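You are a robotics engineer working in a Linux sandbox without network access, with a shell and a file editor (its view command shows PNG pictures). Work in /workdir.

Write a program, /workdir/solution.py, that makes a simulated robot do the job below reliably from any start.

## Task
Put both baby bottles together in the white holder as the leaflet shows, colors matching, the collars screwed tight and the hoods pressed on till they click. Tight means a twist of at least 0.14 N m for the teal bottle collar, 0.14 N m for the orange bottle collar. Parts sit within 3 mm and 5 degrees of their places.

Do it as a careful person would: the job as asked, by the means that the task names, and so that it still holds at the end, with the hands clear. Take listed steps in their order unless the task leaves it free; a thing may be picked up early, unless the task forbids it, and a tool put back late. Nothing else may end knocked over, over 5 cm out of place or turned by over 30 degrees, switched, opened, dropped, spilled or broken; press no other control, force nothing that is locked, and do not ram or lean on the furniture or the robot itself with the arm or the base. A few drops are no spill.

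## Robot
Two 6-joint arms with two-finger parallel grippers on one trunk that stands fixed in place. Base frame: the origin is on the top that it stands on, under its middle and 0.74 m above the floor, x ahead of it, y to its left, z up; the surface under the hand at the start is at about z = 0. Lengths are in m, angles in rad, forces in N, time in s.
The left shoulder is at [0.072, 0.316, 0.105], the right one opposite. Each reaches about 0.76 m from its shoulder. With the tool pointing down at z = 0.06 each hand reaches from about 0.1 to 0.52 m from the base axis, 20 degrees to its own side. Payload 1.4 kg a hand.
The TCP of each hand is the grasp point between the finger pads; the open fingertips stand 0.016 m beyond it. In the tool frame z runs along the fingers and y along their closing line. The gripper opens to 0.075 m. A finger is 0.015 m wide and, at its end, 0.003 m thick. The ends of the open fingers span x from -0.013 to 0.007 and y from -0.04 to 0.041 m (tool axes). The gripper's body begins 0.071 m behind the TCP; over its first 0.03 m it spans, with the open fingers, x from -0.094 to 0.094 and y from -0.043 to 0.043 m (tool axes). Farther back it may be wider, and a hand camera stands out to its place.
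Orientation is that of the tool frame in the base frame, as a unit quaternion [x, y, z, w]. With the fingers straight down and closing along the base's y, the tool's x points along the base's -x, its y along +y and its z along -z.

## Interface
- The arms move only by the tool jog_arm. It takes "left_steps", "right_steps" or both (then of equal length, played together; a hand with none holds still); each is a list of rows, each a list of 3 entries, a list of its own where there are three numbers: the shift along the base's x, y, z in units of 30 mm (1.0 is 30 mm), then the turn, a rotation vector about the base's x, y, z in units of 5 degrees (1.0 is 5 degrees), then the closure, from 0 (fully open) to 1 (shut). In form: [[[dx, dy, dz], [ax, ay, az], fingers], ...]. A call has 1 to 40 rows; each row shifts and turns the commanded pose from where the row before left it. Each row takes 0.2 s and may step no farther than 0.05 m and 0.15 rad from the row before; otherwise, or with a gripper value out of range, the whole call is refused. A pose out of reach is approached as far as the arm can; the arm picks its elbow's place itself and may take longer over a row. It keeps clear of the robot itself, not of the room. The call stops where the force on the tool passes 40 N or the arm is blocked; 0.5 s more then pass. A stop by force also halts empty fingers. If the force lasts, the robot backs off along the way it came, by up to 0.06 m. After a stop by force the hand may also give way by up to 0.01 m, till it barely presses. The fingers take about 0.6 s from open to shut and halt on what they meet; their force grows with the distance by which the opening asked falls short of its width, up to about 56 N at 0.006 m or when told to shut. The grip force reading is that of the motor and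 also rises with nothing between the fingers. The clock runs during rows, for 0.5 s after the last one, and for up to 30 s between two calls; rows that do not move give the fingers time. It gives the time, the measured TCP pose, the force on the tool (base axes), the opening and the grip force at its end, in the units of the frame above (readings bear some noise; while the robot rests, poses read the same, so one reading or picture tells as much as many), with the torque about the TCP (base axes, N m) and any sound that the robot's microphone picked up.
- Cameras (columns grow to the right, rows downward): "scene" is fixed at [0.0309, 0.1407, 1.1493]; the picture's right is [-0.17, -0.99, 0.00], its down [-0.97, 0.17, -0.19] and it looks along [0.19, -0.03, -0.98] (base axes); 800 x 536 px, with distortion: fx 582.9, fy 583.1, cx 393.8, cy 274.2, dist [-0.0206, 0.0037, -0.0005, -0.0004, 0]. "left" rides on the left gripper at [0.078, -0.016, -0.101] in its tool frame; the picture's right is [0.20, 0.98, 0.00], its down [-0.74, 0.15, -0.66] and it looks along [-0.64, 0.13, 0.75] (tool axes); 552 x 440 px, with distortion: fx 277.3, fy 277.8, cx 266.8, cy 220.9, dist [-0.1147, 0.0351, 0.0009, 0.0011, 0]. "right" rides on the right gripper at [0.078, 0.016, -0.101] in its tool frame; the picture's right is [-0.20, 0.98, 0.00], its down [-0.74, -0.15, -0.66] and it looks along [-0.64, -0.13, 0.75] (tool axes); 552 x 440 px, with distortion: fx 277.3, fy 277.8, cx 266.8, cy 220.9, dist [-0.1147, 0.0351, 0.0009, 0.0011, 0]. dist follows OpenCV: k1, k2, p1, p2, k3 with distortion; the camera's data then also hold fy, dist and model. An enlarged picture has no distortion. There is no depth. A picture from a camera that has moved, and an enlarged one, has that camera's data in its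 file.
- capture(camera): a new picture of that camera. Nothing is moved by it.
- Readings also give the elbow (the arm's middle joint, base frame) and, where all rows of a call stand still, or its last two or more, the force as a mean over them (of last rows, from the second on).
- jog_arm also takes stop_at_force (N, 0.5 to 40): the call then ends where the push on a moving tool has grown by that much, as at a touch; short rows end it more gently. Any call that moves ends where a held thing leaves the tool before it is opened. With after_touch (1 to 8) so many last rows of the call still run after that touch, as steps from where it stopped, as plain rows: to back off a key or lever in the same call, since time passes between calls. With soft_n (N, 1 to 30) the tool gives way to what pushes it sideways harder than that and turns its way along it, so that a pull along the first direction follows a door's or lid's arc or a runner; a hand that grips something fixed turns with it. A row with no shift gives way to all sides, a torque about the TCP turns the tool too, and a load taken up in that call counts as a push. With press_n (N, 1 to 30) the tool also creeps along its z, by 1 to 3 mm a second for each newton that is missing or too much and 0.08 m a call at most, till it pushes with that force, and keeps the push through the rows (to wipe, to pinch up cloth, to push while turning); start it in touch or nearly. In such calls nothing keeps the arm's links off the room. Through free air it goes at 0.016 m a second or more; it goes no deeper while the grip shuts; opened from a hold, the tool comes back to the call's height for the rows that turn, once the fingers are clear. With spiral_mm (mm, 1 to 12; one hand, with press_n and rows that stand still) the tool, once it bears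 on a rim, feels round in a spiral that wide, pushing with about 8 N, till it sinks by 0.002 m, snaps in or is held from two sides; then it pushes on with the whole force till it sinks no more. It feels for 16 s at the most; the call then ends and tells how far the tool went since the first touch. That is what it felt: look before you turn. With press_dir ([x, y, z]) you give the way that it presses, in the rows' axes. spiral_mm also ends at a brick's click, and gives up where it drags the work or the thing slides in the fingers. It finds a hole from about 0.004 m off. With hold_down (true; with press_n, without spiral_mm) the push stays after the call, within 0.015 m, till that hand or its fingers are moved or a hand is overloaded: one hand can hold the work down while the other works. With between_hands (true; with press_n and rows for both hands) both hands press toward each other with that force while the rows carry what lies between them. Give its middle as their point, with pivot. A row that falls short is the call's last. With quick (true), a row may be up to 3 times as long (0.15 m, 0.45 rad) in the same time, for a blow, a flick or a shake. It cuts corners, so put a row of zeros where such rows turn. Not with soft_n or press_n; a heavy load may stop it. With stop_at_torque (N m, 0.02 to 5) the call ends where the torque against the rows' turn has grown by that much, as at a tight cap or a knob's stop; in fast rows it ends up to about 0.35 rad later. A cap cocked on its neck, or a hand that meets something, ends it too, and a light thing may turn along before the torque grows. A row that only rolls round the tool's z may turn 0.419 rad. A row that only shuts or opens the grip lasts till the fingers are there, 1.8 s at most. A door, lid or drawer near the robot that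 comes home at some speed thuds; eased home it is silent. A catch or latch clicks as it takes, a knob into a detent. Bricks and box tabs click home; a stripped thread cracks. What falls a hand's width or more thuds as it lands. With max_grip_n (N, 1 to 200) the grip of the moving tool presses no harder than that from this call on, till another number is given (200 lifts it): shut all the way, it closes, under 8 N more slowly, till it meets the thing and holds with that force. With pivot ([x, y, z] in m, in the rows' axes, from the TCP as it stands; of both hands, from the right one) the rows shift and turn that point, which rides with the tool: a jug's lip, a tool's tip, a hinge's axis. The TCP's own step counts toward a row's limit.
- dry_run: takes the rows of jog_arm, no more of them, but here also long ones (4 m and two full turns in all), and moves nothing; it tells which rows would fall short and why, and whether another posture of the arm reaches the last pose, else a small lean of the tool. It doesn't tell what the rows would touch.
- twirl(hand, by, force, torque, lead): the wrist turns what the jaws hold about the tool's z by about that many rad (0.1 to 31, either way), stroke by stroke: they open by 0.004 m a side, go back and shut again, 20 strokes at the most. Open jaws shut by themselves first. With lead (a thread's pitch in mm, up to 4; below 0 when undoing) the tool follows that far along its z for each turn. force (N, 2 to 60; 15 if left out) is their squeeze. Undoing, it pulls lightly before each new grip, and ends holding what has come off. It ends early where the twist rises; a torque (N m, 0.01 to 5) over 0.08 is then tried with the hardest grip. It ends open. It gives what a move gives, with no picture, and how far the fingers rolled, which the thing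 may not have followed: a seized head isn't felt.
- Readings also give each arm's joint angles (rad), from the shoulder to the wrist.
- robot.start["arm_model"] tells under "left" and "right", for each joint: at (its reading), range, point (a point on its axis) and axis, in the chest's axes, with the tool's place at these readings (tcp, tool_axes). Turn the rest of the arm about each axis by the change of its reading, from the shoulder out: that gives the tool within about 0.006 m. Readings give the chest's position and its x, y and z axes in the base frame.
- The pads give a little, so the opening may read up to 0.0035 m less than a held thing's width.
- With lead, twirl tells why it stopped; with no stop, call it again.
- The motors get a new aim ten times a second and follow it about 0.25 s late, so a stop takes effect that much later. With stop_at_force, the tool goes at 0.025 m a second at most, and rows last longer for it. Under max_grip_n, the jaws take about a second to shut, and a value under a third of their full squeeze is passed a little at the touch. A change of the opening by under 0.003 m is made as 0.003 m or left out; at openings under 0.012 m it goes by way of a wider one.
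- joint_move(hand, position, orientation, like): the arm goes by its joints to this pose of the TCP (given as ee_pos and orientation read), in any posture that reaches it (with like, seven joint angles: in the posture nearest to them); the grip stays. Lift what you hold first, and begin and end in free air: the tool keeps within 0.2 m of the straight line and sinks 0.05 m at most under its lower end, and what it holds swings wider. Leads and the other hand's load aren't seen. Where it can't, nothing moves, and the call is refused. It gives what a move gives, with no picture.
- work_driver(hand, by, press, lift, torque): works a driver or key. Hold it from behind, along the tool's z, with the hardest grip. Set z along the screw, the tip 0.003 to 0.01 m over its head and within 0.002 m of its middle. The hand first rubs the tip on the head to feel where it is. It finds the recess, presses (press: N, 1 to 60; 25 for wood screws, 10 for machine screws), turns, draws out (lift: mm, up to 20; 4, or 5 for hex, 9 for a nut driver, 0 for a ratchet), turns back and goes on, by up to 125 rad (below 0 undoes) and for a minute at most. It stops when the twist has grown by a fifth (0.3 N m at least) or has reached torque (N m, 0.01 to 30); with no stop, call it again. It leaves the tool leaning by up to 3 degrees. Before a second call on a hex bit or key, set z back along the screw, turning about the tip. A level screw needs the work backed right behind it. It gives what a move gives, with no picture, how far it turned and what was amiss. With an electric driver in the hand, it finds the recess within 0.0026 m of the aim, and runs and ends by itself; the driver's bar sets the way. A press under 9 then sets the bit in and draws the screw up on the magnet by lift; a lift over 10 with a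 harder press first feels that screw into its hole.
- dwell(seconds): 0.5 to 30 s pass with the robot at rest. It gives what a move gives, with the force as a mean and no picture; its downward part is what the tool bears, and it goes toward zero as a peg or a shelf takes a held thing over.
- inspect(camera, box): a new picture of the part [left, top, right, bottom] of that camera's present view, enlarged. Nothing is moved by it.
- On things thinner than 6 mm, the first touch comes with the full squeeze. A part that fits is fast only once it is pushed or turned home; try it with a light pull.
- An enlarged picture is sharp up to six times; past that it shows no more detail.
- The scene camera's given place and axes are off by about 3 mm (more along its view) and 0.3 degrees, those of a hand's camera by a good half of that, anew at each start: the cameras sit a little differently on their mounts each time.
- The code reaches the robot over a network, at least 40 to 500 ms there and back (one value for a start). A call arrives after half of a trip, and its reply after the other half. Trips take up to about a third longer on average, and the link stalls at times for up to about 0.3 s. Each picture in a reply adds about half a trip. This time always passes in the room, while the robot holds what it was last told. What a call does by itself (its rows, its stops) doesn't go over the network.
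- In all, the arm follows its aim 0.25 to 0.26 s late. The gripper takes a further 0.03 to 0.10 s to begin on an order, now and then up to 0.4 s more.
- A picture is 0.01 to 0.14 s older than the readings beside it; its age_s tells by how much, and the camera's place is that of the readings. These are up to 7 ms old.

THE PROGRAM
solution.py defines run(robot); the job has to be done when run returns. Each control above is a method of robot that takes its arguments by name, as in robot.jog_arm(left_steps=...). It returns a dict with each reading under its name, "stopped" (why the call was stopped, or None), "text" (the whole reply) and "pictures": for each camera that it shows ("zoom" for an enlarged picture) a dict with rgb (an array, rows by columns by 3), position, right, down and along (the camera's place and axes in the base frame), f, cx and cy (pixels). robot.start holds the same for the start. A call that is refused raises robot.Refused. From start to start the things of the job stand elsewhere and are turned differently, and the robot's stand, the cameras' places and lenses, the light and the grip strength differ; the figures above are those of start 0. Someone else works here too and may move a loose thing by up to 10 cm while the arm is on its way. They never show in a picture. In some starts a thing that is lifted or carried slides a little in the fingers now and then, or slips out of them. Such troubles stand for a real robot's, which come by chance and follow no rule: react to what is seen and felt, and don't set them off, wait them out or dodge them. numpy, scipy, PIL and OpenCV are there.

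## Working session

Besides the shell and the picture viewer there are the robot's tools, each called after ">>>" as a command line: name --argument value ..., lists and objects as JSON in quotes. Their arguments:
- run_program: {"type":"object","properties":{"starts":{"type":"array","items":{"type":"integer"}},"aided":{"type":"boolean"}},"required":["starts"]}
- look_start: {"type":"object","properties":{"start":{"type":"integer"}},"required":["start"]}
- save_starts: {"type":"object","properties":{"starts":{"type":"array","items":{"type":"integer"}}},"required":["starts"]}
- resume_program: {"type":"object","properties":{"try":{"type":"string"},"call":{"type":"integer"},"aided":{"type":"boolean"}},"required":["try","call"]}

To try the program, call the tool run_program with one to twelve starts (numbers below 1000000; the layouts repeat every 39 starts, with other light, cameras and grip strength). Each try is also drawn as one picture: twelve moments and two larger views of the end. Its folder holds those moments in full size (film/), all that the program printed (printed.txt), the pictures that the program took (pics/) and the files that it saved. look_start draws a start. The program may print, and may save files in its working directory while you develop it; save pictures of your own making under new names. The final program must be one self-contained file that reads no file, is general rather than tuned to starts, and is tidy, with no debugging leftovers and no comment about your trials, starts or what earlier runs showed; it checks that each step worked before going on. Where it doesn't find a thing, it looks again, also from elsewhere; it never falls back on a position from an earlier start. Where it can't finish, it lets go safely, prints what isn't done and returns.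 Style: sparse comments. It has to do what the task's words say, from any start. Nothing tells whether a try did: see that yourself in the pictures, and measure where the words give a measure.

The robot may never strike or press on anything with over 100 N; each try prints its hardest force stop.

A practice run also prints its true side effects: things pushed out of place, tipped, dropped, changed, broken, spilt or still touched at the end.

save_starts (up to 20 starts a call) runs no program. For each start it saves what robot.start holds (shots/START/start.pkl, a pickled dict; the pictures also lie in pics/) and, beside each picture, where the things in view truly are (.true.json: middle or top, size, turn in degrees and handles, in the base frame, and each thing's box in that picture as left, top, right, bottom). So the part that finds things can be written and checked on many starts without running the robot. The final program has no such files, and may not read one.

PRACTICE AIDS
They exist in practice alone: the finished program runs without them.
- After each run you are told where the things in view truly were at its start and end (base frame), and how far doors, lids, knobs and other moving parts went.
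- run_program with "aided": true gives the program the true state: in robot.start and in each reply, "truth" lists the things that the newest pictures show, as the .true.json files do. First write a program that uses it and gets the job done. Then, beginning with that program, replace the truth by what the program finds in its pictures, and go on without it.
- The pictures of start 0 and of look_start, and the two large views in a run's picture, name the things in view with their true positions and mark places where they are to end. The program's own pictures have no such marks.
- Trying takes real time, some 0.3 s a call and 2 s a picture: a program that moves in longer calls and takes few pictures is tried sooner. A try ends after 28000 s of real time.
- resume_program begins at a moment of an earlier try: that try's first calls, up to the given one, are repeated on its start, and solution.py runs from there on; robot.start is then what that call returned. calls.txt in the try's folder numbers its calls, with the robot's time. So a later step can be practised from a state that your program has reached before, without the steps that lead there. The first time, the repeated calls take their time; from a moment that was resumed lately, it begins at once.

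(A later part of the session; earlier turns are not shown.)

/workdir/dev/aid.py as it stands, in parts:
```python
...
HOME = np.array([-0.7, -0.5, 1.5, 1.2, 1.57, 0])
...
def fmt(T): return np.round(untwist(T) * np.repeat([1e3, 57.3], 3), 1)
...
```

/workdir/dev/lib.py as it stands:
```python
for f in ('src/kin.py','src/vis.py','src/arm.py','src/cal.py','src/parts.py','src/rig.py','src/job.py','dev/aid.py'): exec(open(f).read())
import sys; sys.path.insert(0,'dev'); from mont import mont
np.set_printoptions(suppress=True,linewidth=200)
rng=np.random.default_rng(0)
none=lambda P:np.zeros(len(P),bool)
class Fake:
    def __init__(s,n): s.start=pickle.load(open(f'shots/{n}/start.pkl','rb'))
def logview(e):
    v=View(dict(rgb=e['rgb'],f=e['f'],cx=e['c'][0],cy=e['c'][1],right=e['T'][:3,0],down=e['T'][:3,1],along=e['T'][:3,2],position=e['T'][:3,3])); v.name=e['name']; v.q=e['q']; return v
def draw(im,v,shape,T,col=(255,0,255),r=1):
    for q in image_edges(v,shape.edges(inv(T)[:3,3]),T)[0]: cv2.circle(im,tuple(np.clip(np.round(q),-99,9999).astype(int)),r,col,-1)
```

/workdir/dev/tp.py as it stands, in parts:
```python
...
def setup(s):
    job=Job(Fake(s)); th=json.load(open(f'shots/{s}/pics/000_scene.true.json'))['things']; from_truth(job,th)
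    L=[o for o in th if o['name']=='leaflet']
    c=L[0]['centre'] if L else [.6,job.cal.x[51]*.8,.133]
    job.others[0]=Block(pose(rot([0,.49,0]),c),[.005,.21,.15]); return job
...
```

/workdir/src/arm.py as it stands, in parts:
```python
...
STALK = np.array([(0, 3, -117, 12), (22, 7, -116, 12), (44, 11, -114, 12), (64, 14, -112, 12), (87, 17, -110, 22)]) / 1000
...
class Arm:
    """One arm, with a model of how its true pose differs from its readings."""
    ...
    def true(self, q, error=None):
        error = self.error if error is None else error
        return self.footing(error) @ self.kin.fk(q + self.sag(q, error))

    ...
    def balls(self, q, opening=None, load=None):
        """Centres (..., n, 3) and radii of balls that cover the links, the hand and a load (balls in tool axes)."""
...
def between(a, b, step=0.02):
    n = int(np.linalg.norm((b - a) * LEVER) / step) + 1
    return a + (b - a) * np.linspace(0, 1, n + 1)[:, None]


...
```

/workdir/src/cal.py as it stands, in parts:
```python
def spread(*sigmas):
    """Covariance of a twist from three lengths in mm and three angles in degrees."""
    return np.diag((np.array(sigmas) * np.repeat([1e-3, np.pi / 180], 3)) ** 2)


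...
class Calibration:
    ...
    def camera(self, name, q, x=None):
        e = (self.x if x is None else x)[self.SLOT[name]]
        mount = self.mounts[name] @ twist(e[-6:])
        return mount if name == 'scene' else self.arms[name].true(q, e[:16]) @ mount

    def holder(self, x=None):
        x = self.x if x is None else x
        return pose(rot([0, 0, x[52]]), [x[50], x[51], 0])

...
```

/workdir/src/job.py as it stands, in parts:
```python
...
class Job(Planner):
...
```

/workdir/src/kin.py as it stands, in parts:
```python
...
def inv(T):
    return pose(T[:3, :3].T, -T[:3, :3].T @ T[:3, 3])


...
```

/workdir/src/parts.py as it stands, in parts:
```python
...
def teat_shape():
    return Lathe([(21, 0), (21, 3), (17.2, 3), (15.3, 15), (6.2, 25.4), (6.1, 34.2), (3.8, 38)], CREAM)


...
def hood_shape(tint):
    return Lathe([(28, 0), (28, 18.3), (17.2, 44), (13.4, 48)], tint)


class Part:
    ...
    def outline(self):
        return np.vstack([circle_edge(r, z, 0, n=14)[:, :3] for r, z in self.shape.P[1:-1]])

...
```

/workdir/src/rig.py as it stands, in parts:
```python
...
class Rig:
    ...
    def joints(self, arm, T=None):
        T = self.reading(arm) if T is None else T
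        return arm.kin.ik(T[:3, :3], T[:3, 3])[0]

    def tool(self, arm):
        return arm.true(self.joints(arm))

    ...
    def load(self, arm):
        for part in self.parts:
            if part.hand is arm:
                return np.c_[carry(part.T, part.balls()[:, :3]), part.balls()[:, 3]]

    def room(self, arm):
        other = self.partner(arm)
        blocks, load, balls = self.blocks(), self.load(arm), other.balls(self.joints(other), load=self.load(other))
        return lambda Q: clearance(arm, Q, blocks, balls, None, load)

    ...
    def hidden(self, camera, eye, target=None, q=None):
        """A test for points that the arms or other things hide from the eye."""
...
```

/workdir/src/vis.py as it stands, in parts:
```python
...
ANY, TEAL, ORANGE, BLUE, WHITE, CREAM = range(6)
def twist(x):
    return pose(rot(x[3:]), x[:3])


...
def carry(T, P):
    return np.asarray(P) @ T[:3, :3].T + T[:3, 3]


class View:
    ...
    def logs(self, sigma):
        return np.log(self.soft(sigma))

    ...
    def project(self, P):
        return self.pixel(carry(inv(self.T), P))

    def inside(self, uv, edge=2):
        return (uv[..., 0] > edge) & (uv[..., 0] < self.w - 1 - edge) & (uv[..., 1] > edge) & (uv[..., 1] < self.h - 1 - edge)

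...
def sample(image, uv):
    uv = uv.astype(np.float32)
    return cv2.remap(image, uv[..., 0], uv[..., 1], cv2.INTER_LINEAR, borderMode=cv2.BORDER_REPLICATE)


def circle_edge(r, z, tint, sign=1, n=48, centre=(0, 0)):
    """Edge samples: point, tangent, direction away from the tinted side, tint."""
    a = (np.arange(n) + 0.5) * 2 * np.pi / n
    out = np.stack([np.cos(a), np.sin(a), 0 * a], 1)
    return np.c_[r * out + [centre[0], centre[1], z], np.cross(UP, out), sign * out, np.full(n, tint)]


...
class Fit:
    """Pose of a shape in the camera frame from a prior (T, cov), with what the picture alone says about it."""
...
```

```bash
cd /workdir
./pr 012_start15 250 | grep -i -E "teat" | cut -c1-250; python - <<'E'
import pickle
for r in ('012_start15','018_start15'):
    L=pickle.load(open(f'/workdir/runs/{r}/log.pkl','rb')); print([(i,e['name'][0],round(e['t'])) for i,e in enumerate(L)][-16:])
E
```

```text
PLAN wide teat left 40.0 False
 wide teat q0.94 s1.00 sur1 mid [159.3 -7.1 71.5] tilt 0.4 truth ([0.16, -0.007, 0.072], 0)
267.3 held left F [-0.2, 0.1, -1.0] M [-0.02, -0.03, -0.01] op 0.0272 6.3 wide teat q0.40 s0.83 sur13 mid [159.4 -7.2 71.6] tilt 0.2 truth ([0.16, -0.007, 0.072], 0) [ 9.5 0. 19.1 -0. -140.2 -0. ]
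272.9 hover left F [-0.8, 2.4, -1.5] M [0.02, 0.05, -0.03] op 0.0272 6.2 wide teat q0.50 s0.89 sur10 mid [ 252. -133. 192.7] tilt 3.6 truth ([0.25, -0.134, 0.194], 0) [ 9.7 2.8 19.1 -0.5 -136.5 -0.4] ['long vent tube q0.71 s0.31 sur3 mid [ 250.4 -137
279.9 low left F [0.4, -1.9, 3.4] M [0.08, 0.02, 0.01] op 0.0272 6.5 wide teat q0.36 s0.87 sur3 mid [ 252. -139.5 173.1] tilt 1.3 truth ([0.25, -0.143, 0.175], 3) ['long vent tube q0.97 s0.12 sur1 mid [ 250.4 -137.4 86.1] tilt 0.8 truth ([0.251, -0.1
284.9 left left F [-1.3, 1.4, -1.3] M [-0.03, -0.03, 0.01] op 0.0572 0.1 wide teat q0.43 s0.94 sur1 mid [ 250. -136.7 167.6] tilt 0.0 truth ([0.253, -0.145, 0.172], 15)
PLAN wide teat right 29.999999999999996 False
 wide teat q0.80 s1.00 sur1 mid [267.3 113.3 68. ] tilt 0.3 truth ([0.27, 0.114, 0.069], 0)
309.4 held right F [-0.4, 0.1, -0.7] M [0.01, -0.02, 0.03] op 0.0264 6.8 wide teat q0.33 s0.83 sur16 mid [267.3 113.3 68.1] tilt 0.3 truth ([0.27, 0.114, 0.069], 0) [ 7.4 0. 19.5 -0. -150. -0. ]
316.3 hover right F [-0.4, -0.2, 0.2] M [0.0, 0.0, 0.0] op 0.0264 6.1 wide teat q0.42 s0.83 sur17 mid [ 356.9 -140.6 143.4] tilt 0.3 truth ([0.359, -0.141, 0.144], 0) [ 7.4 0. 19.5 -0. -150. -0. ] ['short vent tube q0.91 s0.32 sur2 mid [ 354.9 -141.5
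323.2 low right F [-0.1, 0.0, 0.2] M [0.05, -0.06, 0.0] op 0.0312 11.6 wide teat q0.49 s1.00 sur20 mid [ 349.2 -146.7 113.9] tilt 6.2 truth ([0.358, -0.14, 0.118], 2) ['short vent tube q0.00 s0.00 sur0 mid [ 354.9 -141.5 61. ] tilt 0.5 truth ([0.357,
328.1 left right F [-0.7, -0.9, -1.1] M [0.04, 0.02, -0.02] op 0.0572 0.1 wide teat q0.57 s1.00 sur1 mid [ 356.3 -141.9 117.9] tilt 0.6 truth ([0.357, -0.14, 0.118], 0)
SNAP teats 333.5
[(34, 'l', 236), (35, 'l', 245), (36, 'l', 250), (37, 'l', 256), (38, 'l', 267), (39, 'l', 273), (40, 'l', 273), (41, 'l', 280), (42, 'l', 285), (43, 'r', 298), (44, 'r', 309), (45, 'r', 316), (46, 'r', 316), (47, 'r', 323), (48, 'r', 328), (49, 's', 334)]
[(0, 'r', 598), (1, 'r', 605), (2, 'r', 617), (3, 'r', 624), (4, 'r', 632), (5, 'r', 654), (6, 'r', 681)]
```

```bash
cd /workdir && python - <<'E'
exec(open('dev/lib.py').read())
A=pickle.load(open('runs/012_start15/log.pkl','rb')); B=pickle.load(open('runs/018_start15/log.pkl','rb')); C=pickle.load(open('runs/017_start15/log.pkl','rb'))
ims=[A[i]['rgb'] for i in (37,38,40,41,42,46,48)]+[B[2]['rgb'],B[3]['rgb'],B[4]['rgb'],C[3]['rgb'],C[4]['rgb']]
H=330
rows=[np.hstack([cv2.resize(im,(400,H)) for im in ims[i:i+4]]) for i in (0,4,8)]
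cv2.imwrite('/tmp/m.png',np.vstack(rows)[...,::-1]); print([im.shape for im in ims])
E
```

```text
[(443, 552, 3), (443, 552, 3), (443, 552, 3), (443, 552, 3), (443, 552, 3), (443, 552, 3), (443, 552, 3), (443, 552, 3), (443, 552, 3), (443, 552, 3), (443, 552, 3), (443, 552, 3)]
```

View /tmp/m.png

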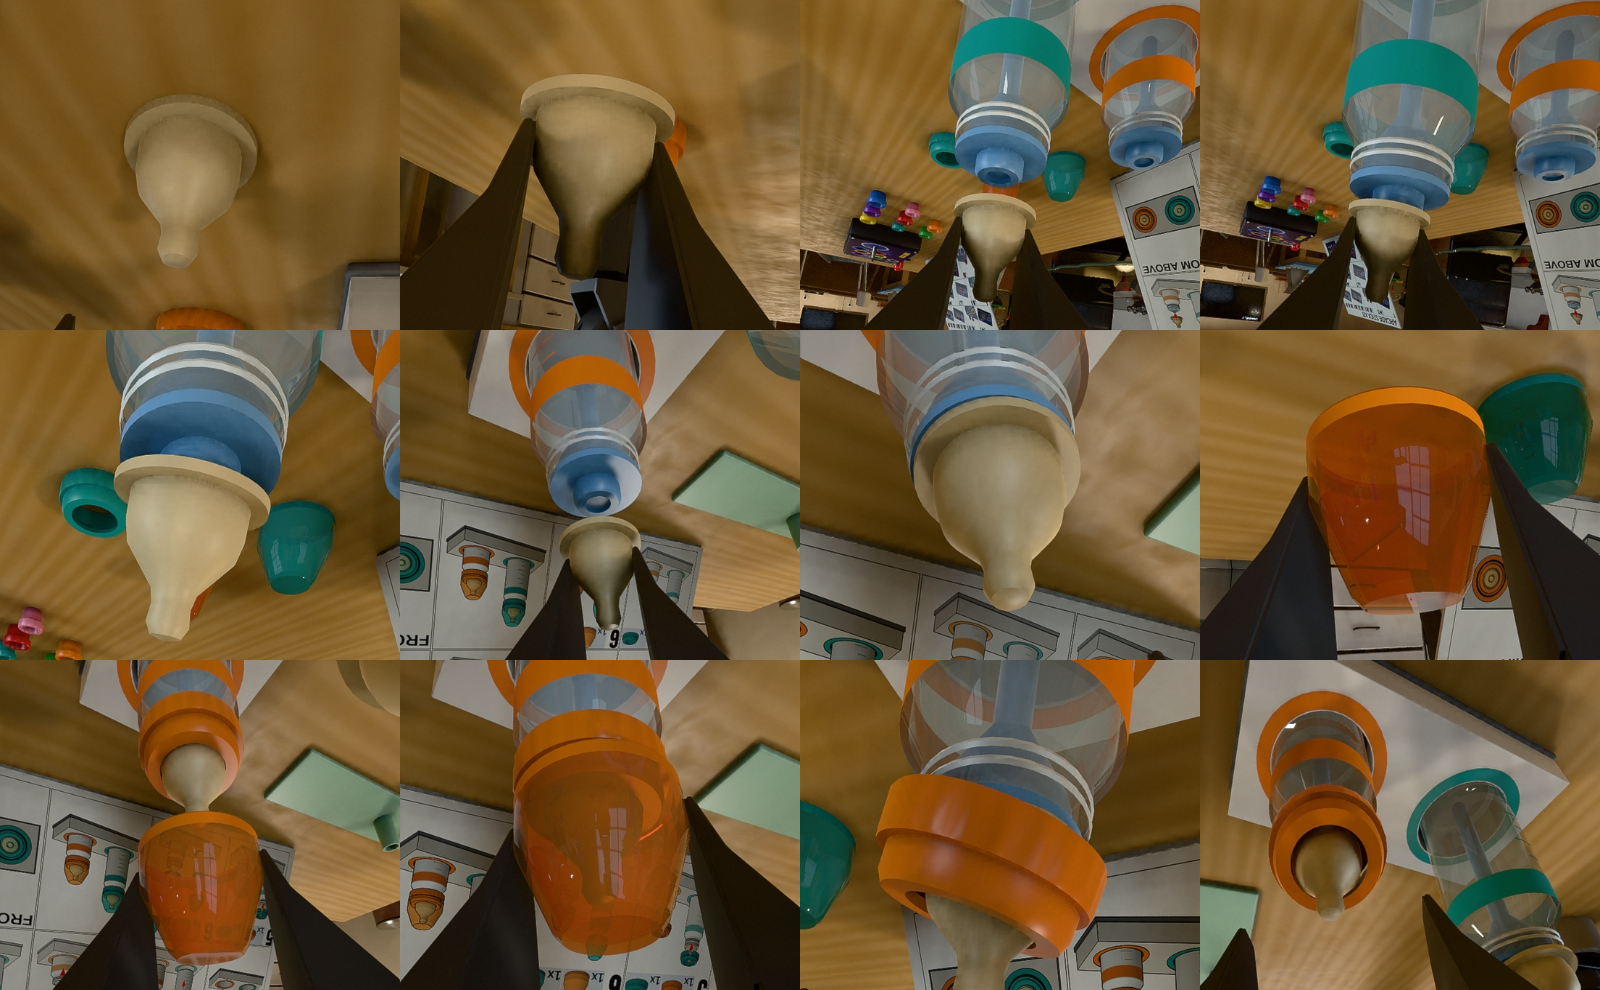

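```bash
cd /workdir && cat > /tmp/sq.py <<'E'
exec(open('dev/lib.py').read())
class Squashed:
    def __init__(s,shape,S): s.shape,s.S=shape,np.array(S,float)
    def edges(s,eye):
        E=s.shape.edges(eye/s.S); E[:,:9]*=np.tile(s.S,3); return E
A=pickle.load(open('runs/012_start15/log.pkl','rb')); B=pickle.load(open('runs/018_start15/log.pkl','rb')); st=pickle.load(open('runs/012_start15/teats.pkl','rb'))
job=Job(Fake(15)); job.cal.x=st['x']; job.cal.mounts=st['mounts']
for h,a in job.arms.items(): a.error=job.cal.x[job.cal.SLOT[h]][:16]
ims=[]
for e,shape,tw,op in((A[38],teat_shape(),[9.5,0,19.1,0,-140.2,0],.0272),(A[44],teat_shape(),[7.4,0,19.5,0,-150,0],.0264),(B[2],hood_shape(ORANGE),[7,0,20.1,0,-150,0],.052)):
    v=logview(e); arm=job.arms[v.name]; tool=arm.true(v.q); v.T=job.cal.camera(v.name,v.q)@inv(job.cal.camera(v.name,v.q))@v.T
    G=twist(np.array(tw)/np.repeat([1e3,57.3],3)); T=inv(v.T)@tool@G
    C,r=arm.balls(v.q,op); C,r=C[:-len(STALK)]-v.T[:3,3],r[:-len(STALK)]
    def hid(P):
        d=P-v.T[:3,3]; t=np.clip(d@C.T/np.sum(d*d,1)[:,None],0,1); return (np.linalg.norm(t[...,None]*d[:,None]-C,axis=-1)<r).any(1)
    res=[]
    for sy in(.76,.8,.84,.88,.92,.96,1):
        for sx in(1,1.04,1.08,1.12):
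            f=Fit(v,Squashed(shape,[sx,sy,1]),T,spread(1.5,1,1.5,1,2,0),hid,rng); res.append((f.quality,sx,sy,f))
    res.sort(key=lambda t:-t[0])
    for q,sx,sy,f in res[:6]: print(round(q,2),sx,sy,fmt(inv(T)@f.T))
    print(); im=v.rgb.copy(); q,sx,sy,f=res[0]; draw(im,v,Squashed(shape,[sx,sy,1]),f.T); ims.append(im)
cv2.imwrite('/tmp/m.png',np.hstack(ims)[...,::-1])
E
python /tmp/sq.py
```

```text
0.62 1.04 0.84 [ 0.2 -0.9  1.6  0.3  0.6  0. ]
0.6 1.08 0.84 [ 0.2 -0.9  1.9  0.3  0.9  0. ]
0.59 1 0.84 [ 0.2 -0.8  1.4  0.2  0.3  0. ]
0.57 1.04 0.88 [ 5.6 -0.2 -0.5  0.1  0.2  0. ]
0.57 1.12 0.84 [ 0.4 -0.9  1.8  0.4  1.6  0. ]
0.57 1.12 0.88 [ 5.8 -0.3 -0.3  0.4  1.1 -0. ]

0.56 1.08 0.8 [ 1.2  0.6 -0.6  0.8  2.9  0. ]
0.53 1.04 0.8 [ 1.   0.6 -0.5  0.7  1.8 -0. ]
0.52 1.12 0.88 [ 2.9 -1.  -1.3 -0.1  3.   0. ]
0.52 1.08 0.84 [ 1.9 -0.3 -0.8 -0.5  2.4 -0. ]
0.51 1.08 0.88 [ 2.5 -1.  -1.1 -0.2  1.8 -0. ]
0.51 1.12 0.84 [ 2.2 -0.3 -1.  -0.3  3.5 -0. ]

0.84 1.08 0.96 [ 3.3 -0.9 -1.3  0.3  0.6  0. ]
0.83 1.04 0.96 [ 2.9 -1.  -1.2  0.  -0.6  0. ]
0.83 1 0.96 [ 2.3 -0.9 -1.2 -0.2 -1.4  0. ]
0.83 1.12 0.96 [ 3.5 -0.8 -1.2  0.6  1.7  0. ]
0.82 1 0.92 [-1.3 -0.2 -0.2  0.6  2.  -0. ]
0.74 1 1 [ 5.3 -1.  -3.2  0.6 -1.7 -0. ]
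```

```bash
cd /workdir && cat > /tmp/st.py <<'E'
exec(open('dev/tp.py').read().split("if __name__")[0])
for n in range(39):
    job=setup(n); s='%2d'%n
    for a in job.arms.values():
        q=job.joints(a); mid=np.r_[q[0],HOME[1:5],q[5]]
        up=q.copy(); up[1]-=0.45
        Q=np.vstack([between(q,up),between(up,mid),between(mid,HOME)]); c=job.room(a)(Q); c2=job.room(a)(between(q,HOME))
        s+=' %s z%.2f c %.3f %.3f direct %.3f'%(np.round(q,1),job.tool(a)[2,3],c[0],c.min(),c2.min())
    print(s)
print(Arm('left').true(HOME))
E
python /tmp/st.py | cut -c1-170
```

```text
 0 [-0.9  0.   1.8  1.3  1.6 -0.9] z0.13 c 0.050 0.050 direct 0.050 [0.  0.4 1.3 1.4 1.6 0. ] z0.12 c 0.050 0.050 direct 0.050
 1 [0.  0.4 1.3 1.4 1.6 0. ] z0.12 c 0.050 0.050 direct 0.050 [0.  0.4 1.3 1.4 1.6 0. ] z0.12 c 0.050 0.050 direct 0.050
 2 [0.  0.4 1.3 1.4 1.6 0. ] z0.13 c 0.050 0.050 direct 0.050 [0.  0.4 1.3 1.4 1.6 0. ] z0.12 c 0.050 0.050 direct 0.050
 3 [0.  0.4 1.3 1.4 1.6 0. ] z0.11 c 0.050 0.050 direct 0.050 [0.  0.4 1.3 1.4 1.6 0. ] z0.12 c 0.050 0.050 direct 0.050
 4 [0.2 0.4 1.3 1.4 1.6 0.2] z0.12 c 0.032 0.032 direct 0.001 [0.  0.4 1.3 1.4 1.6 0. ] z0.12 c 0.050 0.050 direct 0.050
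 5 [0.  0.4 1.3 1.4 1.6 0. ] z0.11 c 0.050 0.050 direct 0.040 [0.  0.4 1.3 1.4 1.6 0. ] z0.12 c 0.050 0.050 direct 0.050
 6 [0.  0.4 1.3 1.4 1.6 0. ] z0.12 c 0.050 0.050 direct 0.050 [0.  0.4 1.3 1.4 1.6 0. ] z0.12 c 0.050 0.050 direct 0.050
 7 [0.  0.4 1.3 1.4 1.6 0. ] z0.12 c 0.014 0.014 direct 0.014 [0.  0.4 1.3 1.4 1.6 0. ] z0.12 c 0.050 0.050 direct 0.050
 8 [0.  0.4 1.3 1.4 1.6 0. ] z0.12 c 0.050 0.050 direct 0.050 [0.  0.4 1.3 1.4 1.6 0. ] z0.12 c 0.050 0.050 direct 0.050
 9 [-0.9  0.1  1.7  1.3  1.6 -0.9] z0.13 c 0.050 0.050 direct 0.050 [0.  0.4 1.3 1.4 1.6 0. ] z0.12 c 0.050 0.050 direct 0.050
10 [0.  0.4 1.3 1.4 1.6 0. ] z0.11 c 0.020 0.020 direct 0.020 [0.  0.4 1.3 1.4 1.6 0. ] z0.12 c 0.050 0.050 direct 0.050
11 [-1.   0.4  1.4  1.3  1.6 -1. ] z0.10 c 0.050 0.050 direct 0.050 [0.  0.4 1.3 1.4 1.6 0. ] z0.12 c 0.050 0.050 direct 0.050
12 [0.  0.4 1.3 1.4 1.6 0. ] z0.13 c 0.050 0.050 direct 0.050 [0.  0.4 1.3 1.4 1.6 0. ] z0.12 c 0.050 0.050 direct 0.050
13 [0.  0.4 1.3 1.4 1.6 0. ] z0.12 c 0.035 0.035 direct 0.035 [0.  0.4 1.3 1.4 1.6 0. ] z0.12 c 0.050 0.050 direct 0.050
14 [-0.8  0.1  1.8  1.3  1.6 -0.8] z0.12 c 0.032 0.032 direct 0.032 [0.  0.4 1.3 1.4 1.6 0. ] z0.12 c 0.050 0.050 direct 0.050
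15 [0.  0.4 1.3 1.4 1.6 0. ] z0.12 c 0.050 0.050 direct 0.050 [0.  0.4 1.3 1.4 1.6 0. ] z0.12 c 0.050 0.050 direct 0.050
16 [-0.8  0.1  1.7  1.3  1.6 -0.8] z0.13 c 0.049 0.049 direct 0.049 [0.  0.4 1.3 1.4 1.6 0. ] z0.12 c 0.050 0.050 direct 0.050
17 [0.  0.4 1.3 1.5 1.6 0. ] z0.13 c 0.050 0.050 direct 0.050 [ 0.   0.4  1.3  1.4  1.6 -0. ] z0.12 c 0.050 0.050 direct 0.050
18 [0.  0.4 1.3 1.4 1.6 0. ] z0.12 c 0.049 0.049 direct 0.049 [ 0.   0.4  1.3  1.4  1.6 -0. ] z0.12 c 0.050 0.050 direct 0.050
19 [-1.4  0.   1.8  1.4  1.6 -1.4] z0.13 c 0.050 0.050 direct 0.050 [0.  0.4 1.3 1.4 1.6 0. ] z0.12 c 0.050 0.050 direct 0.050
20 [0.  0.4 1.3 1.4 1.6 0. ] z0.12 c 0.050 0.050 direct 0.050 [0.  0.4 1.3 1.4 1.6 0. ] z0.12 c 0.043 0.043 direct 0.043
21 [0.  0.4 1.3 1.4 1.6 0. ] z0.12 c 0.050 0.050 direct 0.050 [-1.   0.   1.8  1.3  1.6 -1. ] z0.13 c 0.050 0.050 direct 0.050
22 [0.  0.4 1.3 1.4 1.6 0. ] z0.12 c 0.050 0.050 direct 0.050 [0.  0.4 1.3 1.4 1.6 0. ] z0.12 c 0.050 0.050 direct 0.050
23 [0.  0.4 1.3 1.4 1.6 0. ] z0.12 c 0.050 0.050 direct 0.050 [0.  0.4 1.3 1.4 1.6 0. ] z0.12 c 0.050 0.050 direct 0.050
24 [-0.8  0.1  1.8  1.3  1.6 -0.8] z0.11 c 0.031 0.031 direct 0.031 [0.  0.4 1.3 1.4 1.6 0. ] z0.12 c 0.050 0.050 direct 0.050
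25 [-1.   0.   1.8  1.3  1.6 -1. ] z0.13 c 0.050 0.050 direct 0.050 [0.  0.4 1.3 1.4 1.6 0. ] z0.12 c 0.050 0.050 direct 0.050
26 [0.  0.4 1.3 1.4 1.6 0. ] z0.12 c 0.015 0.015 direct 0.015 [0.  0.4 1.3 1.4 1.6 0. ] z0.11 c 0.050 0.050 direct 0.050
27 [0.  0.4 1.2 1.5 1.6 0. ] z0.13 c 0.050 0.050 direct 0.050 [0.  0.4 1.3 1.4 1.6 0. ] z0.12 c 0.050 0.050 direct 0.050
28 [0.  0.4 1.3 1.4 1.6 0. ] z0.12 c 0.050 0.050 direct 0.050 [0.  0.4 1.3 1.4 1.6 0. ] z0.12 c 0.050 0.050 direct 0.050
29 [0.  0.4 1.3 1.4 1.6 0. ] z0.12 c 0.036 0.036 direct 0.036 [0.  0.4 1.3 1.4 1.6 0. ] z0.12 c 0.050 0.050 direct 0.050
30 [0.  0.4 1.3 1.4 1.6 0. ] z0.11 c 0.046 0.046 direct 0.046 [0.  0.4 1.3 1.4 1.6 0. ] z0.12 c 0.050 0.050 direct 0.050
31 [0.  0.4 1.3 1.4 1.6 0. ] z0.11 c 0.050 0.050 direct 0.050 [0.  0.4 1.3 1.4 1.6 0. ] z0.12 c 0.050 0.050 direct 0.050
32 [0.  0.4 1.2 1.5 1.6 0. ] z0.13 c 0.050 0.050 direct 0.050 [0.  0.4 1.3 1.4 1.6 0. ] z0.12 c 0.050 0.050 direct 0.050
33 [0.  0.4 1.3 1.4 1.6 0. ] z0.13 c 0.050 0.050 direct 0.050 [0.  0.4 1.3 1.4 1.6 0. ] z0.12 c 0.050 0.050 direct 0.050
34 [0.  0.4 1.2 1.5 1.6 0. ] z0.13 c 0.050 0.050 direct 0.050 [0.  0.4 1.3 1.4 1.6 0. ] z0.12 c 0.050 0.050 direct 0.050
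35 [0.  0.4 1.3 1.4 1.6 0. ] z0.12 c 0.050 0.050 direct 0.050 [0.  0.4 1.3 1.4 1.6 0. ] z0.12 c 0.050 0.050 direct 0.050
36 [0.  0.4 1.3 1.4 1.6 0. ] z0.12 c 0.050 0.050 direct 0.050 [0.  0.4 1.3 1.4 1.6 0. ] z0.12 c 0.050 0.050 direct 0.050
37 [0.  0.4 1.3 1.4 1.6 0. ] z0.12 c 0.050 0.050 direct 0.050 [0.  0.4 1.3 1.4 1.6 0. ] z0.12 c 0.050 0.050 direct 0.050
38 [0.  0.4 1.3 1.4 1.6 0. ] z0.13 c 0.050 0.050 direct 0.050 [0.  0.4 1.3 1.4 1.6 0. ] z0.12 c 0.050 0.050 direct 0.050
[[-0.45797177 -0.64370644  0.61311001  0.23723592]
 [-0.39159563  0.7652482   0.51092862  0.45081672]
 [-0.79806937 -0.00610032 -0.6025347   0.33782461]
 [ 0.          0.          0.          1.        ]]
```

```bash
cd /workdir && cat > /tmp/st.py <<'E'
exec(open('dev/tp.py').read().split("if __name__")[0])
P=[]
for n in range(39):
    job=setup(n); eye=job.lens['scene'].T[:3,3]; s=''
    for q1 in(-.7,-1.3,-1.7,-2.1):
        q=HOME.copy(); q[0]=q1; job.joints=lambda arm,T=None:q; parts=job.parts; job.parts=[]; h=job.hidden('scene',eye); job.parts=parts
        s+=' | '+' '.join('%s%.1f'%(p.kind[0],f) for p in parts if (f:=h(carry(p.T,p.outline())).mean())>.05)
    P+=[p.T[:2,3] for p in job.parts]
    print(n,len(job.parts),np.round(eye,2),round(job.lens['scene'].f),s)
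E
python /tmp/st.py | cut -c1-170
```

```text
0 10 [0.03 0.14 1.15] 583  |  |  | v0.3 t0.9 | v0.8 t0.7
1 10 [0.07 0.15 1.06] 638  |  |  | t0.3 | v0.6 t0.5 h1.0
2 10 [-0.06 -0.01  1.04] 694  |  |  |  | v0.5 c0.3 h0.1
3 10 [0.03 0.46 0.84] 700  | t1.0 b1.0 | b0.3 v0.5 | v0.4 | b0.1 b0.7 c0.2
4 10 [-0.17 -0.15  1.43] 712  |  | c0.3 | v0.5 c0.7 | v0.3 c1.0
5 10 [-0.03 -0.09  1.05] 579  | v0.2 |  | v0.2 | v0.2 h0.3
6 10 [-0.22  0.21  1.42] 712  | v0.3 h0.8 | b1.0 v0.2 h1.0 | b0.5 v0.2 h0.9 | v0.1 h0.6
7 10 [-0.06  0.06  1.13] 635  | b0.9 v1.0 | v1.0 v0.7 | v0.5 v1.0 | v0.5 v0.6
8 10 [0.05 0.09 1.02] 712  |  |  | c0.4 | v0.5 c1.0
9 10 [-0.15  0.21  1.38] 712  | b0.8 v0.8 | b0.5 v0.7 | b0.5 v1.0 c0.8 | b0.6 v1.0 c0.6
10 10 [-0.1   0.25  1.5 ] 712  | b0.7 t0.4 b0.4 v0.3 | b0.2 v0.4 t1.0 v0.2 | b0.1 v0.8 t1.0 c0.3 | b0.2 t0.2 c0.1
11 10 [0.04 0.1  1.14] 632  | b0.2 v0.2 |  | c0.6 | b0.2 c1.0
12 10 [-0.33  0.08  1.45] 712  | b0.5 | b1.0 b0.9 | b0.6 v0.2 b1.0 v1.0 | b0.2 v0.9 b0.3 v0.6 t0.1
13 10 [-0.03  0.1   1.1 ] 556  | h0.2 | v0.1 h0.3 | b0.1 v0.4 h0.6 c0.4 | b0.5 v1.0 h1.0 c1.0
14 10 [-0.06 -0.4   0.92] 477  | h1.0 | c0.1 h1.0 | b0.3 b0.6 c0.6 h1.0 | b0.5 b0.1 v0.1 c1.0 h1.0
15 10 [0.09 0.13 1.02] 578  |  |  |  | b0.4
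16 10 [-0.04 -0.17  1.09] 572  | b0.1 |  | t0.1 c0.5 | t1.0 c1.0 c0.2
17 10 [-0.11  0.31  1.06] 702  | v1.0 b0.4 | b0.3 v0.8 b1.0 v1.0 t0.2 | b1.0 v0.6 b1.0 v0.6 t0.3 | b1.0 v0.2 b0.8
18 10 [-0.17 -0.13  1.43] 712  | h1.0 c1.0 | c0.6 h0.3 c1.0 | v0.2 c1.0 c1.0 | v0.6 c0.1 c1.0
19 10 [0.01 0.04 1.12] 620  | b0.5 v1.0 b0.2 t0.9 | b0.4 v0.2 | v0.2 | v0.2
20 10 [-0.1   0.1   1.05] 683  | c0.9 | c1.0 | c0.8 | v0.5 c0.3 h0.3
21 10 [ 0.03 -0.32  1.1 ] 675  | c1.0 c1.0 | c0.5 h1.0 | b0.4 h0.1 | b1.0
22 10 [0.01 0.28 1.08] 549  | b0.9 v0.8 t0.2 v1.0 | v0.2 b1.0 | h0.4 | v0.2 h0.1
23 10 [-0.16 -0.18  1.38] 712  | c1.0 | c1.0 h0.1 | t0.2 c1.0 h1.0 | t1.0 c1.0 h1.0
24 10 [0.   0.02 1.11] 678  | b0.3 |  |  | v0.7 v0.3 c0.1
25 10 [ 0.08 -0.02  1.11] 454  |  |  |  | v1.0
26 10 [-0.17  0.39  1.48] 712  | b1.0 b0.6 t0.2 | b1.0 t1.0 b0.5 t0.7 | b0.7 t0.9 t1.0 c0.2 | b0.4 t1.0
27 10 [-0.16  0.12  1.41] 712  | b1.0 v0.2 | b0.1 | h0.1 | h1.0
28 10 [ 0.02 -0.09  1.02] 669  |  |  | v0.7 | t1.0 v0.8 c0.8 c0.1
29 10 [-0.14  0.13  1.31] 712  |  | t0.1 | t1.0 b0.7 h1.0 | v0.6 t1.0 b1.0 h1.0
30 10 [0.   0.18 1.03] 522  | v0.3 | v0.2 | v0.2 t1.0 | b0.2 t1.0
31 9 [0.02 0.27 1.07] 655  |  |  | b0.3 | b1.0 c0.9
32 10 [-0.16  0.09  1.1 ] 572  | b1.0 | b0.3 | b0.1 | b0.1 b0.3 v0.2 t0.4
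33 10 [-0.05  0.02  1.04] 708  |  | c0.8 | c1.0 c0.7 | c1.0 c1.0
34 10 [-0.25 -0.19  1.37] 703  | c1.0 | c0.4 c0.6 | b0.1 c0.5 | b0.1 v0.7 h0.4 c0.4
35 10 [-0.29 -0.86  1.07] 712  | b0.6 v0.2 b0.9 v0.8 t0.9 h0.9 | b0.8 v0.2 t0.6 b1.0 v0.8 t1.0 h1.0 | b0.9 v0.2 t1.0 v0.7 h1.0 | b1.0 v0.2 t0.9 v0.3 h1.0
36 10 [-0.06  0.03  1.06] 614  |  |  | b0.4 c1.0 | b0.9 v0.2 c0.9
37 10 [-0.11  0.18  1.05] 532  | b1.0 | b1.0 v0.2 t1.0 | b0.7 v0.3 t0.7 | b0.6 v1.0
38 10 [0.02 0.06 1.08] 487  |  | t0.5 | t0.8 | v0.2 c0.3
```

```bash
cd /workdir && cat > /tmp/ch.py <<'E'
exec(open('dev/tp.py').read().split("if __name__")[0])
from PIL import Image, ImageDraw
S={}
for n in range(39):
    job=setup(n); v=job.lens['scene']; L=v.logs(0.8); ab=np.stack([L[...,0]-L[...,1],L[...,2]-L[...,1],L[...,1]],-1)
    G=np.stack(np.meshgrid(np.linspace(.1,.5,40),np.linspace(-.5,.5,60),[0]),-1).reshape(-1,3); uv=v.project(G); uv=uv[v.inside(uv)]
    t=sample(ab,uv[None])[0]; ref=np.median(t,0); S.setdefault('ref',[]).append(ref)
    def add(k,P):
        uv=v.project(np.array(P)); h=job.hidden('scene',v.T[:3,3],p)(np.array(P))|~v.inside(uv)
        if (~h).any(): S.setdefault(k,[]).append(np.median(sample(ab,uv[None])[0][~h],0)-ref)
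    for p in job.parts:
        h=p.shape.height; ring=lambda r,z:carry(p.T,circle_edge(r,z,0,n=12)[:,:3])
        k=p.name.split()[0][:4]+p.kind
        if p.kind=='bottle': add(k+'glass',ring(.012,h*.4)); add(k+'band',ring(.027,h-.03))
        if p.kind=='vent': add('vent',carry(p.T,[[0,0,z] for z in np.linspace(.02,h-.012,9)]))
        if p.kind=='teat': add('teat',ring(.013,.015))
        if p.kind=='collar': add(k,ring(.021,.02))
        if p.kind=='hood': add(k,ring(.018,.035))
    p=None; H=job.cal.holder(); add('holder',carry(H,[[0,y,.032] for y in(-.04,-.02,0,.02,.04)]))
    for x,k in((-.052,'Hteal'),(.052,'Horange')): add(k,carry(H,circle_edge(.034,.032,0,n=12,centre=(x,0))[:,:3]))
    r=[b for b in job.others[1:] if abs(b.half[2]-.006)<1e-6]
    if r: add('rack',carry(r[0].T,[[x,0,.006] for x in(0,.03,.06,.09)]))
for k,a in S.items():
    a=np.array(a); print('%-16s'%k,len(a),' | '.join(' '.join('%5.2f'%x for x in np.percentile(a[:,j],[2,15,50,85,98])) for j in range(3)))
E
python /tmp/ch.py; python - <<'E'
import cv2,numpy as np
ims=[cv2.resize(cv2.imread(f'/workdir/shots/{n}/pics/000_scene.png'),(533,357)) for n in (3,6,10,14,17,19,25,31,35)]
cv2.imwrite('/tmp/m.png',np.vstack([np.hstack(ims[i:i+3]) for i in (0,3,6)]))
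E
```

```text
ref              39  0.22  0.27  0.30  0.33  0.37 | -0.71 -0.66 -0.58 -0.51 -0.47 |  4.60  4.64  4.78  4.90  4.98
tallbottleglass  32 -0.48 -0.29 -0.21 -0.15 -0.10 |  0.23  0.31  0.38  0.48  0.57 | -0.25 -0.15  0.01  0.13  0.24
tallbottleband   35 -0.95 -0.36 -0.15 -0.10 -0.04 |  0.02  0.21  0.30  0.42  0.54 | -0.81 -0.18 -0.03  0.10  0.16
vent             74 -0.64 -0.55 -0.46 -0.28 -0.02 |  0.08  0.52  0.69  0.79  0.87 | -0.46 -0.26  0.12  0.36  0.48
teat             71 -0.17 -0.15 -0.11 -0.06 -0.02 | -0.04  0.12  0.22  0.29  0.38 | -0.21 -0.06  0.16  0.34  0.43
shorbottleglass  37 -0.22 -0.20 -0.15 -0.11 -0.07 |  0.24  0.31  0.40  0.49  0.54 | -0.13 -0.05  0.02  0.11  0.21
shorbottleband   38 -0.12 -0.08 -0.03  0.01  0.05 | -0.01  0.11  0.22  0.30  0.36 | -0.27 -0.10 -0.02  0.07  0.12
tealcollar       36 -1.73 -1.57 -1.43 -0.75 -0.35 | -0.00  0.19  0.46  0.54  0.58 | -0.40 -0.29 -0.06  0.10  0.21
tealhood         38 -1.39 -1.23 -0.99 -0.73 -0.45 |  0.11  0.23  0.35  0.47  0.52 | -0.35 -0.29 -0.20 -0.10 -0.02
orancollar       38  0.19  0.28  0.31  0.34  0.37 | -1.03 -0.96 -0.75 -0.57 -0.32 | -0.67 -0.35 -0.20 -0.09  0.01
oranhood         35  0.18  0.22  0.29  0.33  0.38 | -0.78 -0.68 -0.57 -0.41 -0.31 | -0.49 -0.45 -0.37 -0.30 -0.21
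holder           39 -0.25 -0.23 -0.22 -0.21 -0.19 |  0.40  0.45  0.51  0.57  0.62 |  0.17  0.35  0.52  0.55  0.63
Hteal            38 -1.32 -0.98 -0.64 -0.38 -0.30 |  0.40  0.45  0.51  0.57  0.61 | -0.08  0.05  0.16  0.24  0.30
Horange          39 -0.12 -0.03  0.12  0.23  0.28 | -0.38 -0.20  0.10  0.36  0.39 | -0.22 -0.10  0.03  0.18  0.24
rack             29 -0.45 -0.44 -0.42 -0.38 -0.29 |  0.26  0.31  0.36  0.42  0.54 | -0.28  0.19  0.29  0.36  0.45
```

View /tmp/m.png

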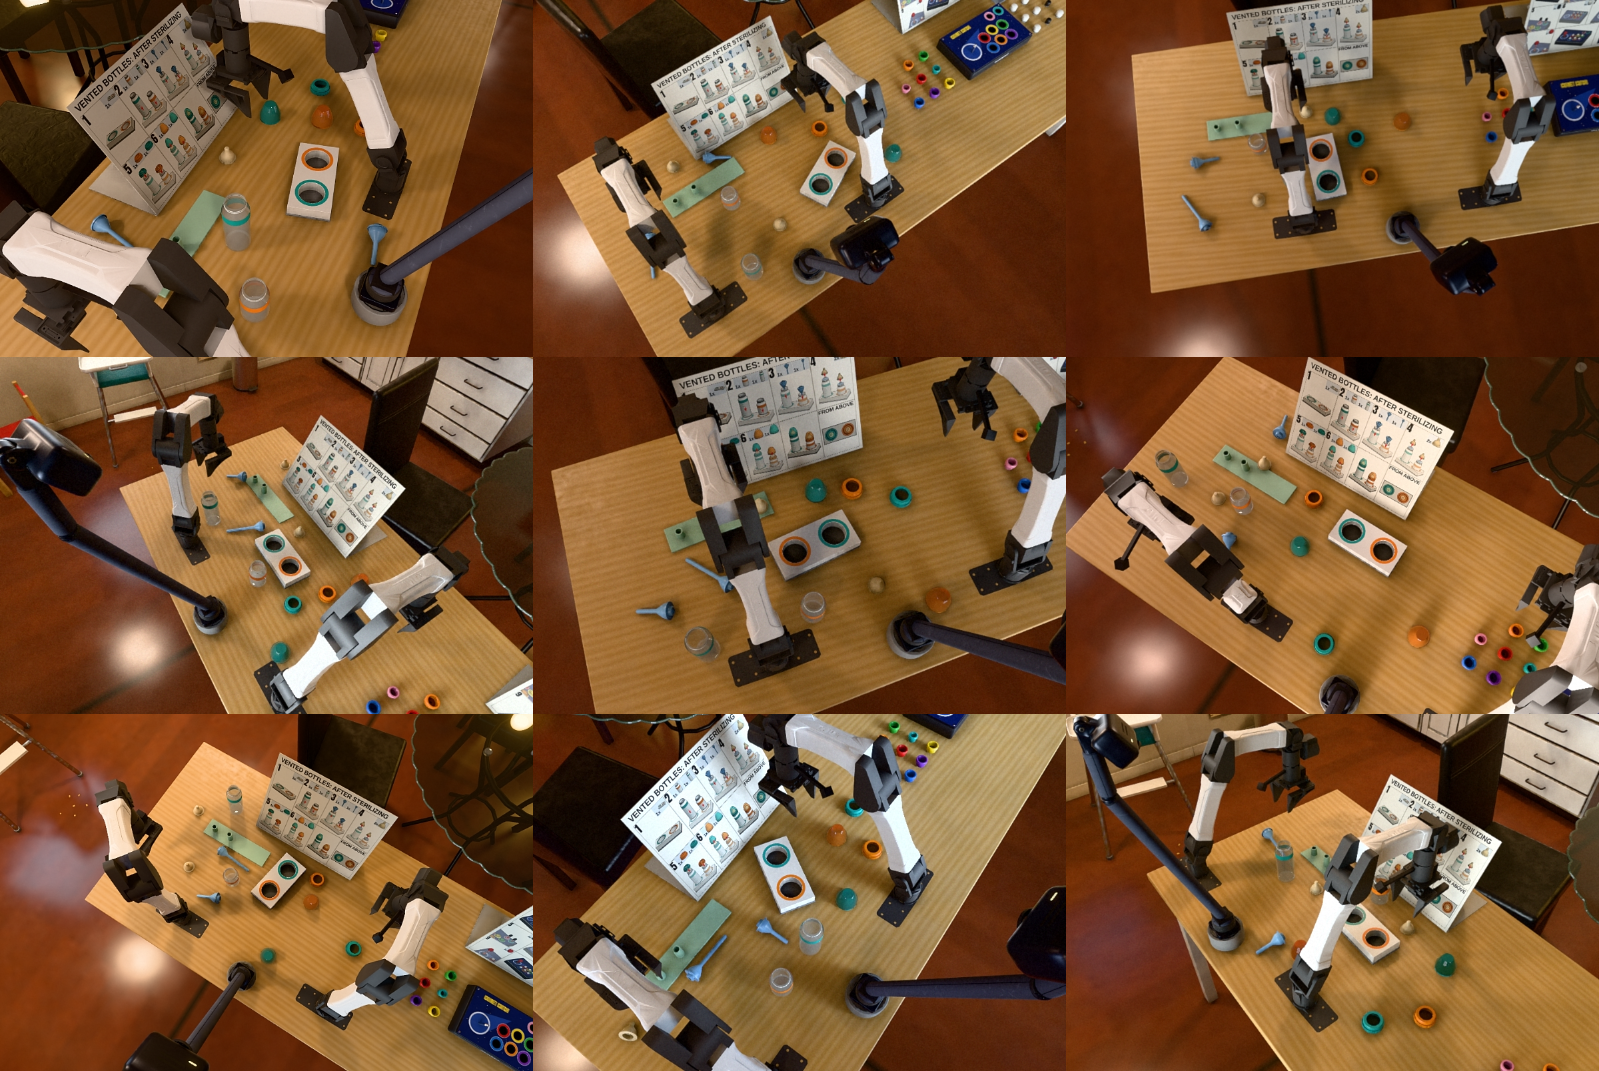

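```bash
cd /workdir && python - <<'E'
import json,glob,collections
S=collections.defaultdict(list)
for n in range(39):
    th=json.load(open(f'shots/{n}/pics/000_scene.true.json'))['things']
    for o in th:
        S[o['name']].append((n,o))
for k,v in S.items():
    print(k,len(v),{tuple(o['size']) for n,o in v},sorted({round(o['tilt']) for n,o in v}), sorted({round(o['yaw']) for n,o in v}) if 'leaf' in k or 'stand' in k else '')
print(S['leaflet'][0]); print([ (n,o) for n,o in S['wide teat'] if o['tilt']>5])
print([(n,o['centre']) for n,o in S['leaflet']][:12])
E
python - <<'E'
import json; j=json.load(open('/workdir/runs/012_start15/pics/'+sorted(f for f in __import__('os').listdir('/workdir/runs/012_start15/pics') if 'zoom.json' in f)[0])); print(j)
E
```

```text
bottle holder 39 {(0.204, 0.1, 0.032)} [0] 
tall baby bottle 39 {(0.056, 0.056, 0.14)} [0, 90] 
long vent tube 39 {(0.042, 0.042, 0.141)} [80, 83, 85] 
wide teat 77 {(0.042, 0.042, 0.038)} [0, 13, 115] 
short baby bottle 39 {(0.056, 0.056, 0.09)} [0] 
short vent tube 39 {(0.042, 0.042, 0.091)} [74, 78, 79, 82] 
teal bottle collar 39 {(0.056, 0.056, 0.02)} [0] 
teal bottle hood 39 {(0.056, 0.056, 0.048)} [0] 
orange bottle collar 39 {(0.056, 0.056, 0.02)} [0] 
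orange bottle hood 39 {(0.056, 0.056, 0.048)} [0] 
pink button rim 31 {(0.029, 0.028, 0.024)} [0] 
orange button rim 34 {(0.035, 0.033, 0.024)} [0] 
red button rim 21 {(0.035, 0.033, 0.024)} [0] 
blue button rim 27 {(0.035, 0.033, 0.024)} [0] 
green button rim 8 {(0.035, 0.033, 0.024)} [0] 
drying stand 32 {(0.27, 0.068, 0.045)} [0] [-104, -99, -97, -95, -94, -91, -90, -89, -86]
leaflet 21 {(0.42, 0.193, 0.265)} [0] [-91, -90, -89, -88, -87]
teal button rim 5 {(0.029, 0.028, 0.024)} [0] 
purple button rim 4 {(0.035, 0.033, 0.024)} [0] 
(1, {'name': 'leaflet', 'centre': [0.596, -0.065, 0.133], 'size': [0.42, 0.193, 0.265], 'yaw': -89.0, 'tilt': 0, 'foot_top_z': [0.0, 0.265], 'box': [4, -2, 288, 310]})
[(19, {'name': 'wide teat', 'centre': [0.441, 0.539, 0.023], 'size': [0.042, 0.042, 0.038], 'yaw': -148.0, 'tilt': 13, 'foot_top_z': [-0.002, 0.048], 'box': [287, 148, 308, 170]}), (31, {'name': 'wide teat', 'centre': [0.406, 0.39, 0.012], 'size': [0.042, 0.042, 0.038], 'yaw': -22.0, 'tilt': 115, 'foot_top_z': [-0.02, 0.043], 'box': [128, 461, 157, 491]})]
[(1, [0.596, -0.065, 0.133]), (2, [0.604, -0.1, 0.133]), (3, [0.598, -0.2, 0.133]), (4, [0.593, -0.074, 0.133]), (6, [0.602, -0.109, 0.133]), (8, [0.604, -0.1, 0.133]), (13, [0.577, -0.077, 0.133]), (15, [0.603, -0.1, 0.133]), (18, [0.605, -0.059, 0.133]), (20, [0.591, -0.215, 0.133]), (22, [0.581, 0.244, 0.133]), (23, [0.579, -0.007, 0.133])]
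{'position': [0.0887, 0.1302, 1.0232], 'right': [-0.3165, -0.9486, 0.0], 'down': [-0.9146, 0.3052, -0.2654], 'along': [0.2518, -0.084, -0.9641], 'f': 2218.2, 'cx': -6.2, 'cy': 296.2, 'age_s': 0.132}
```

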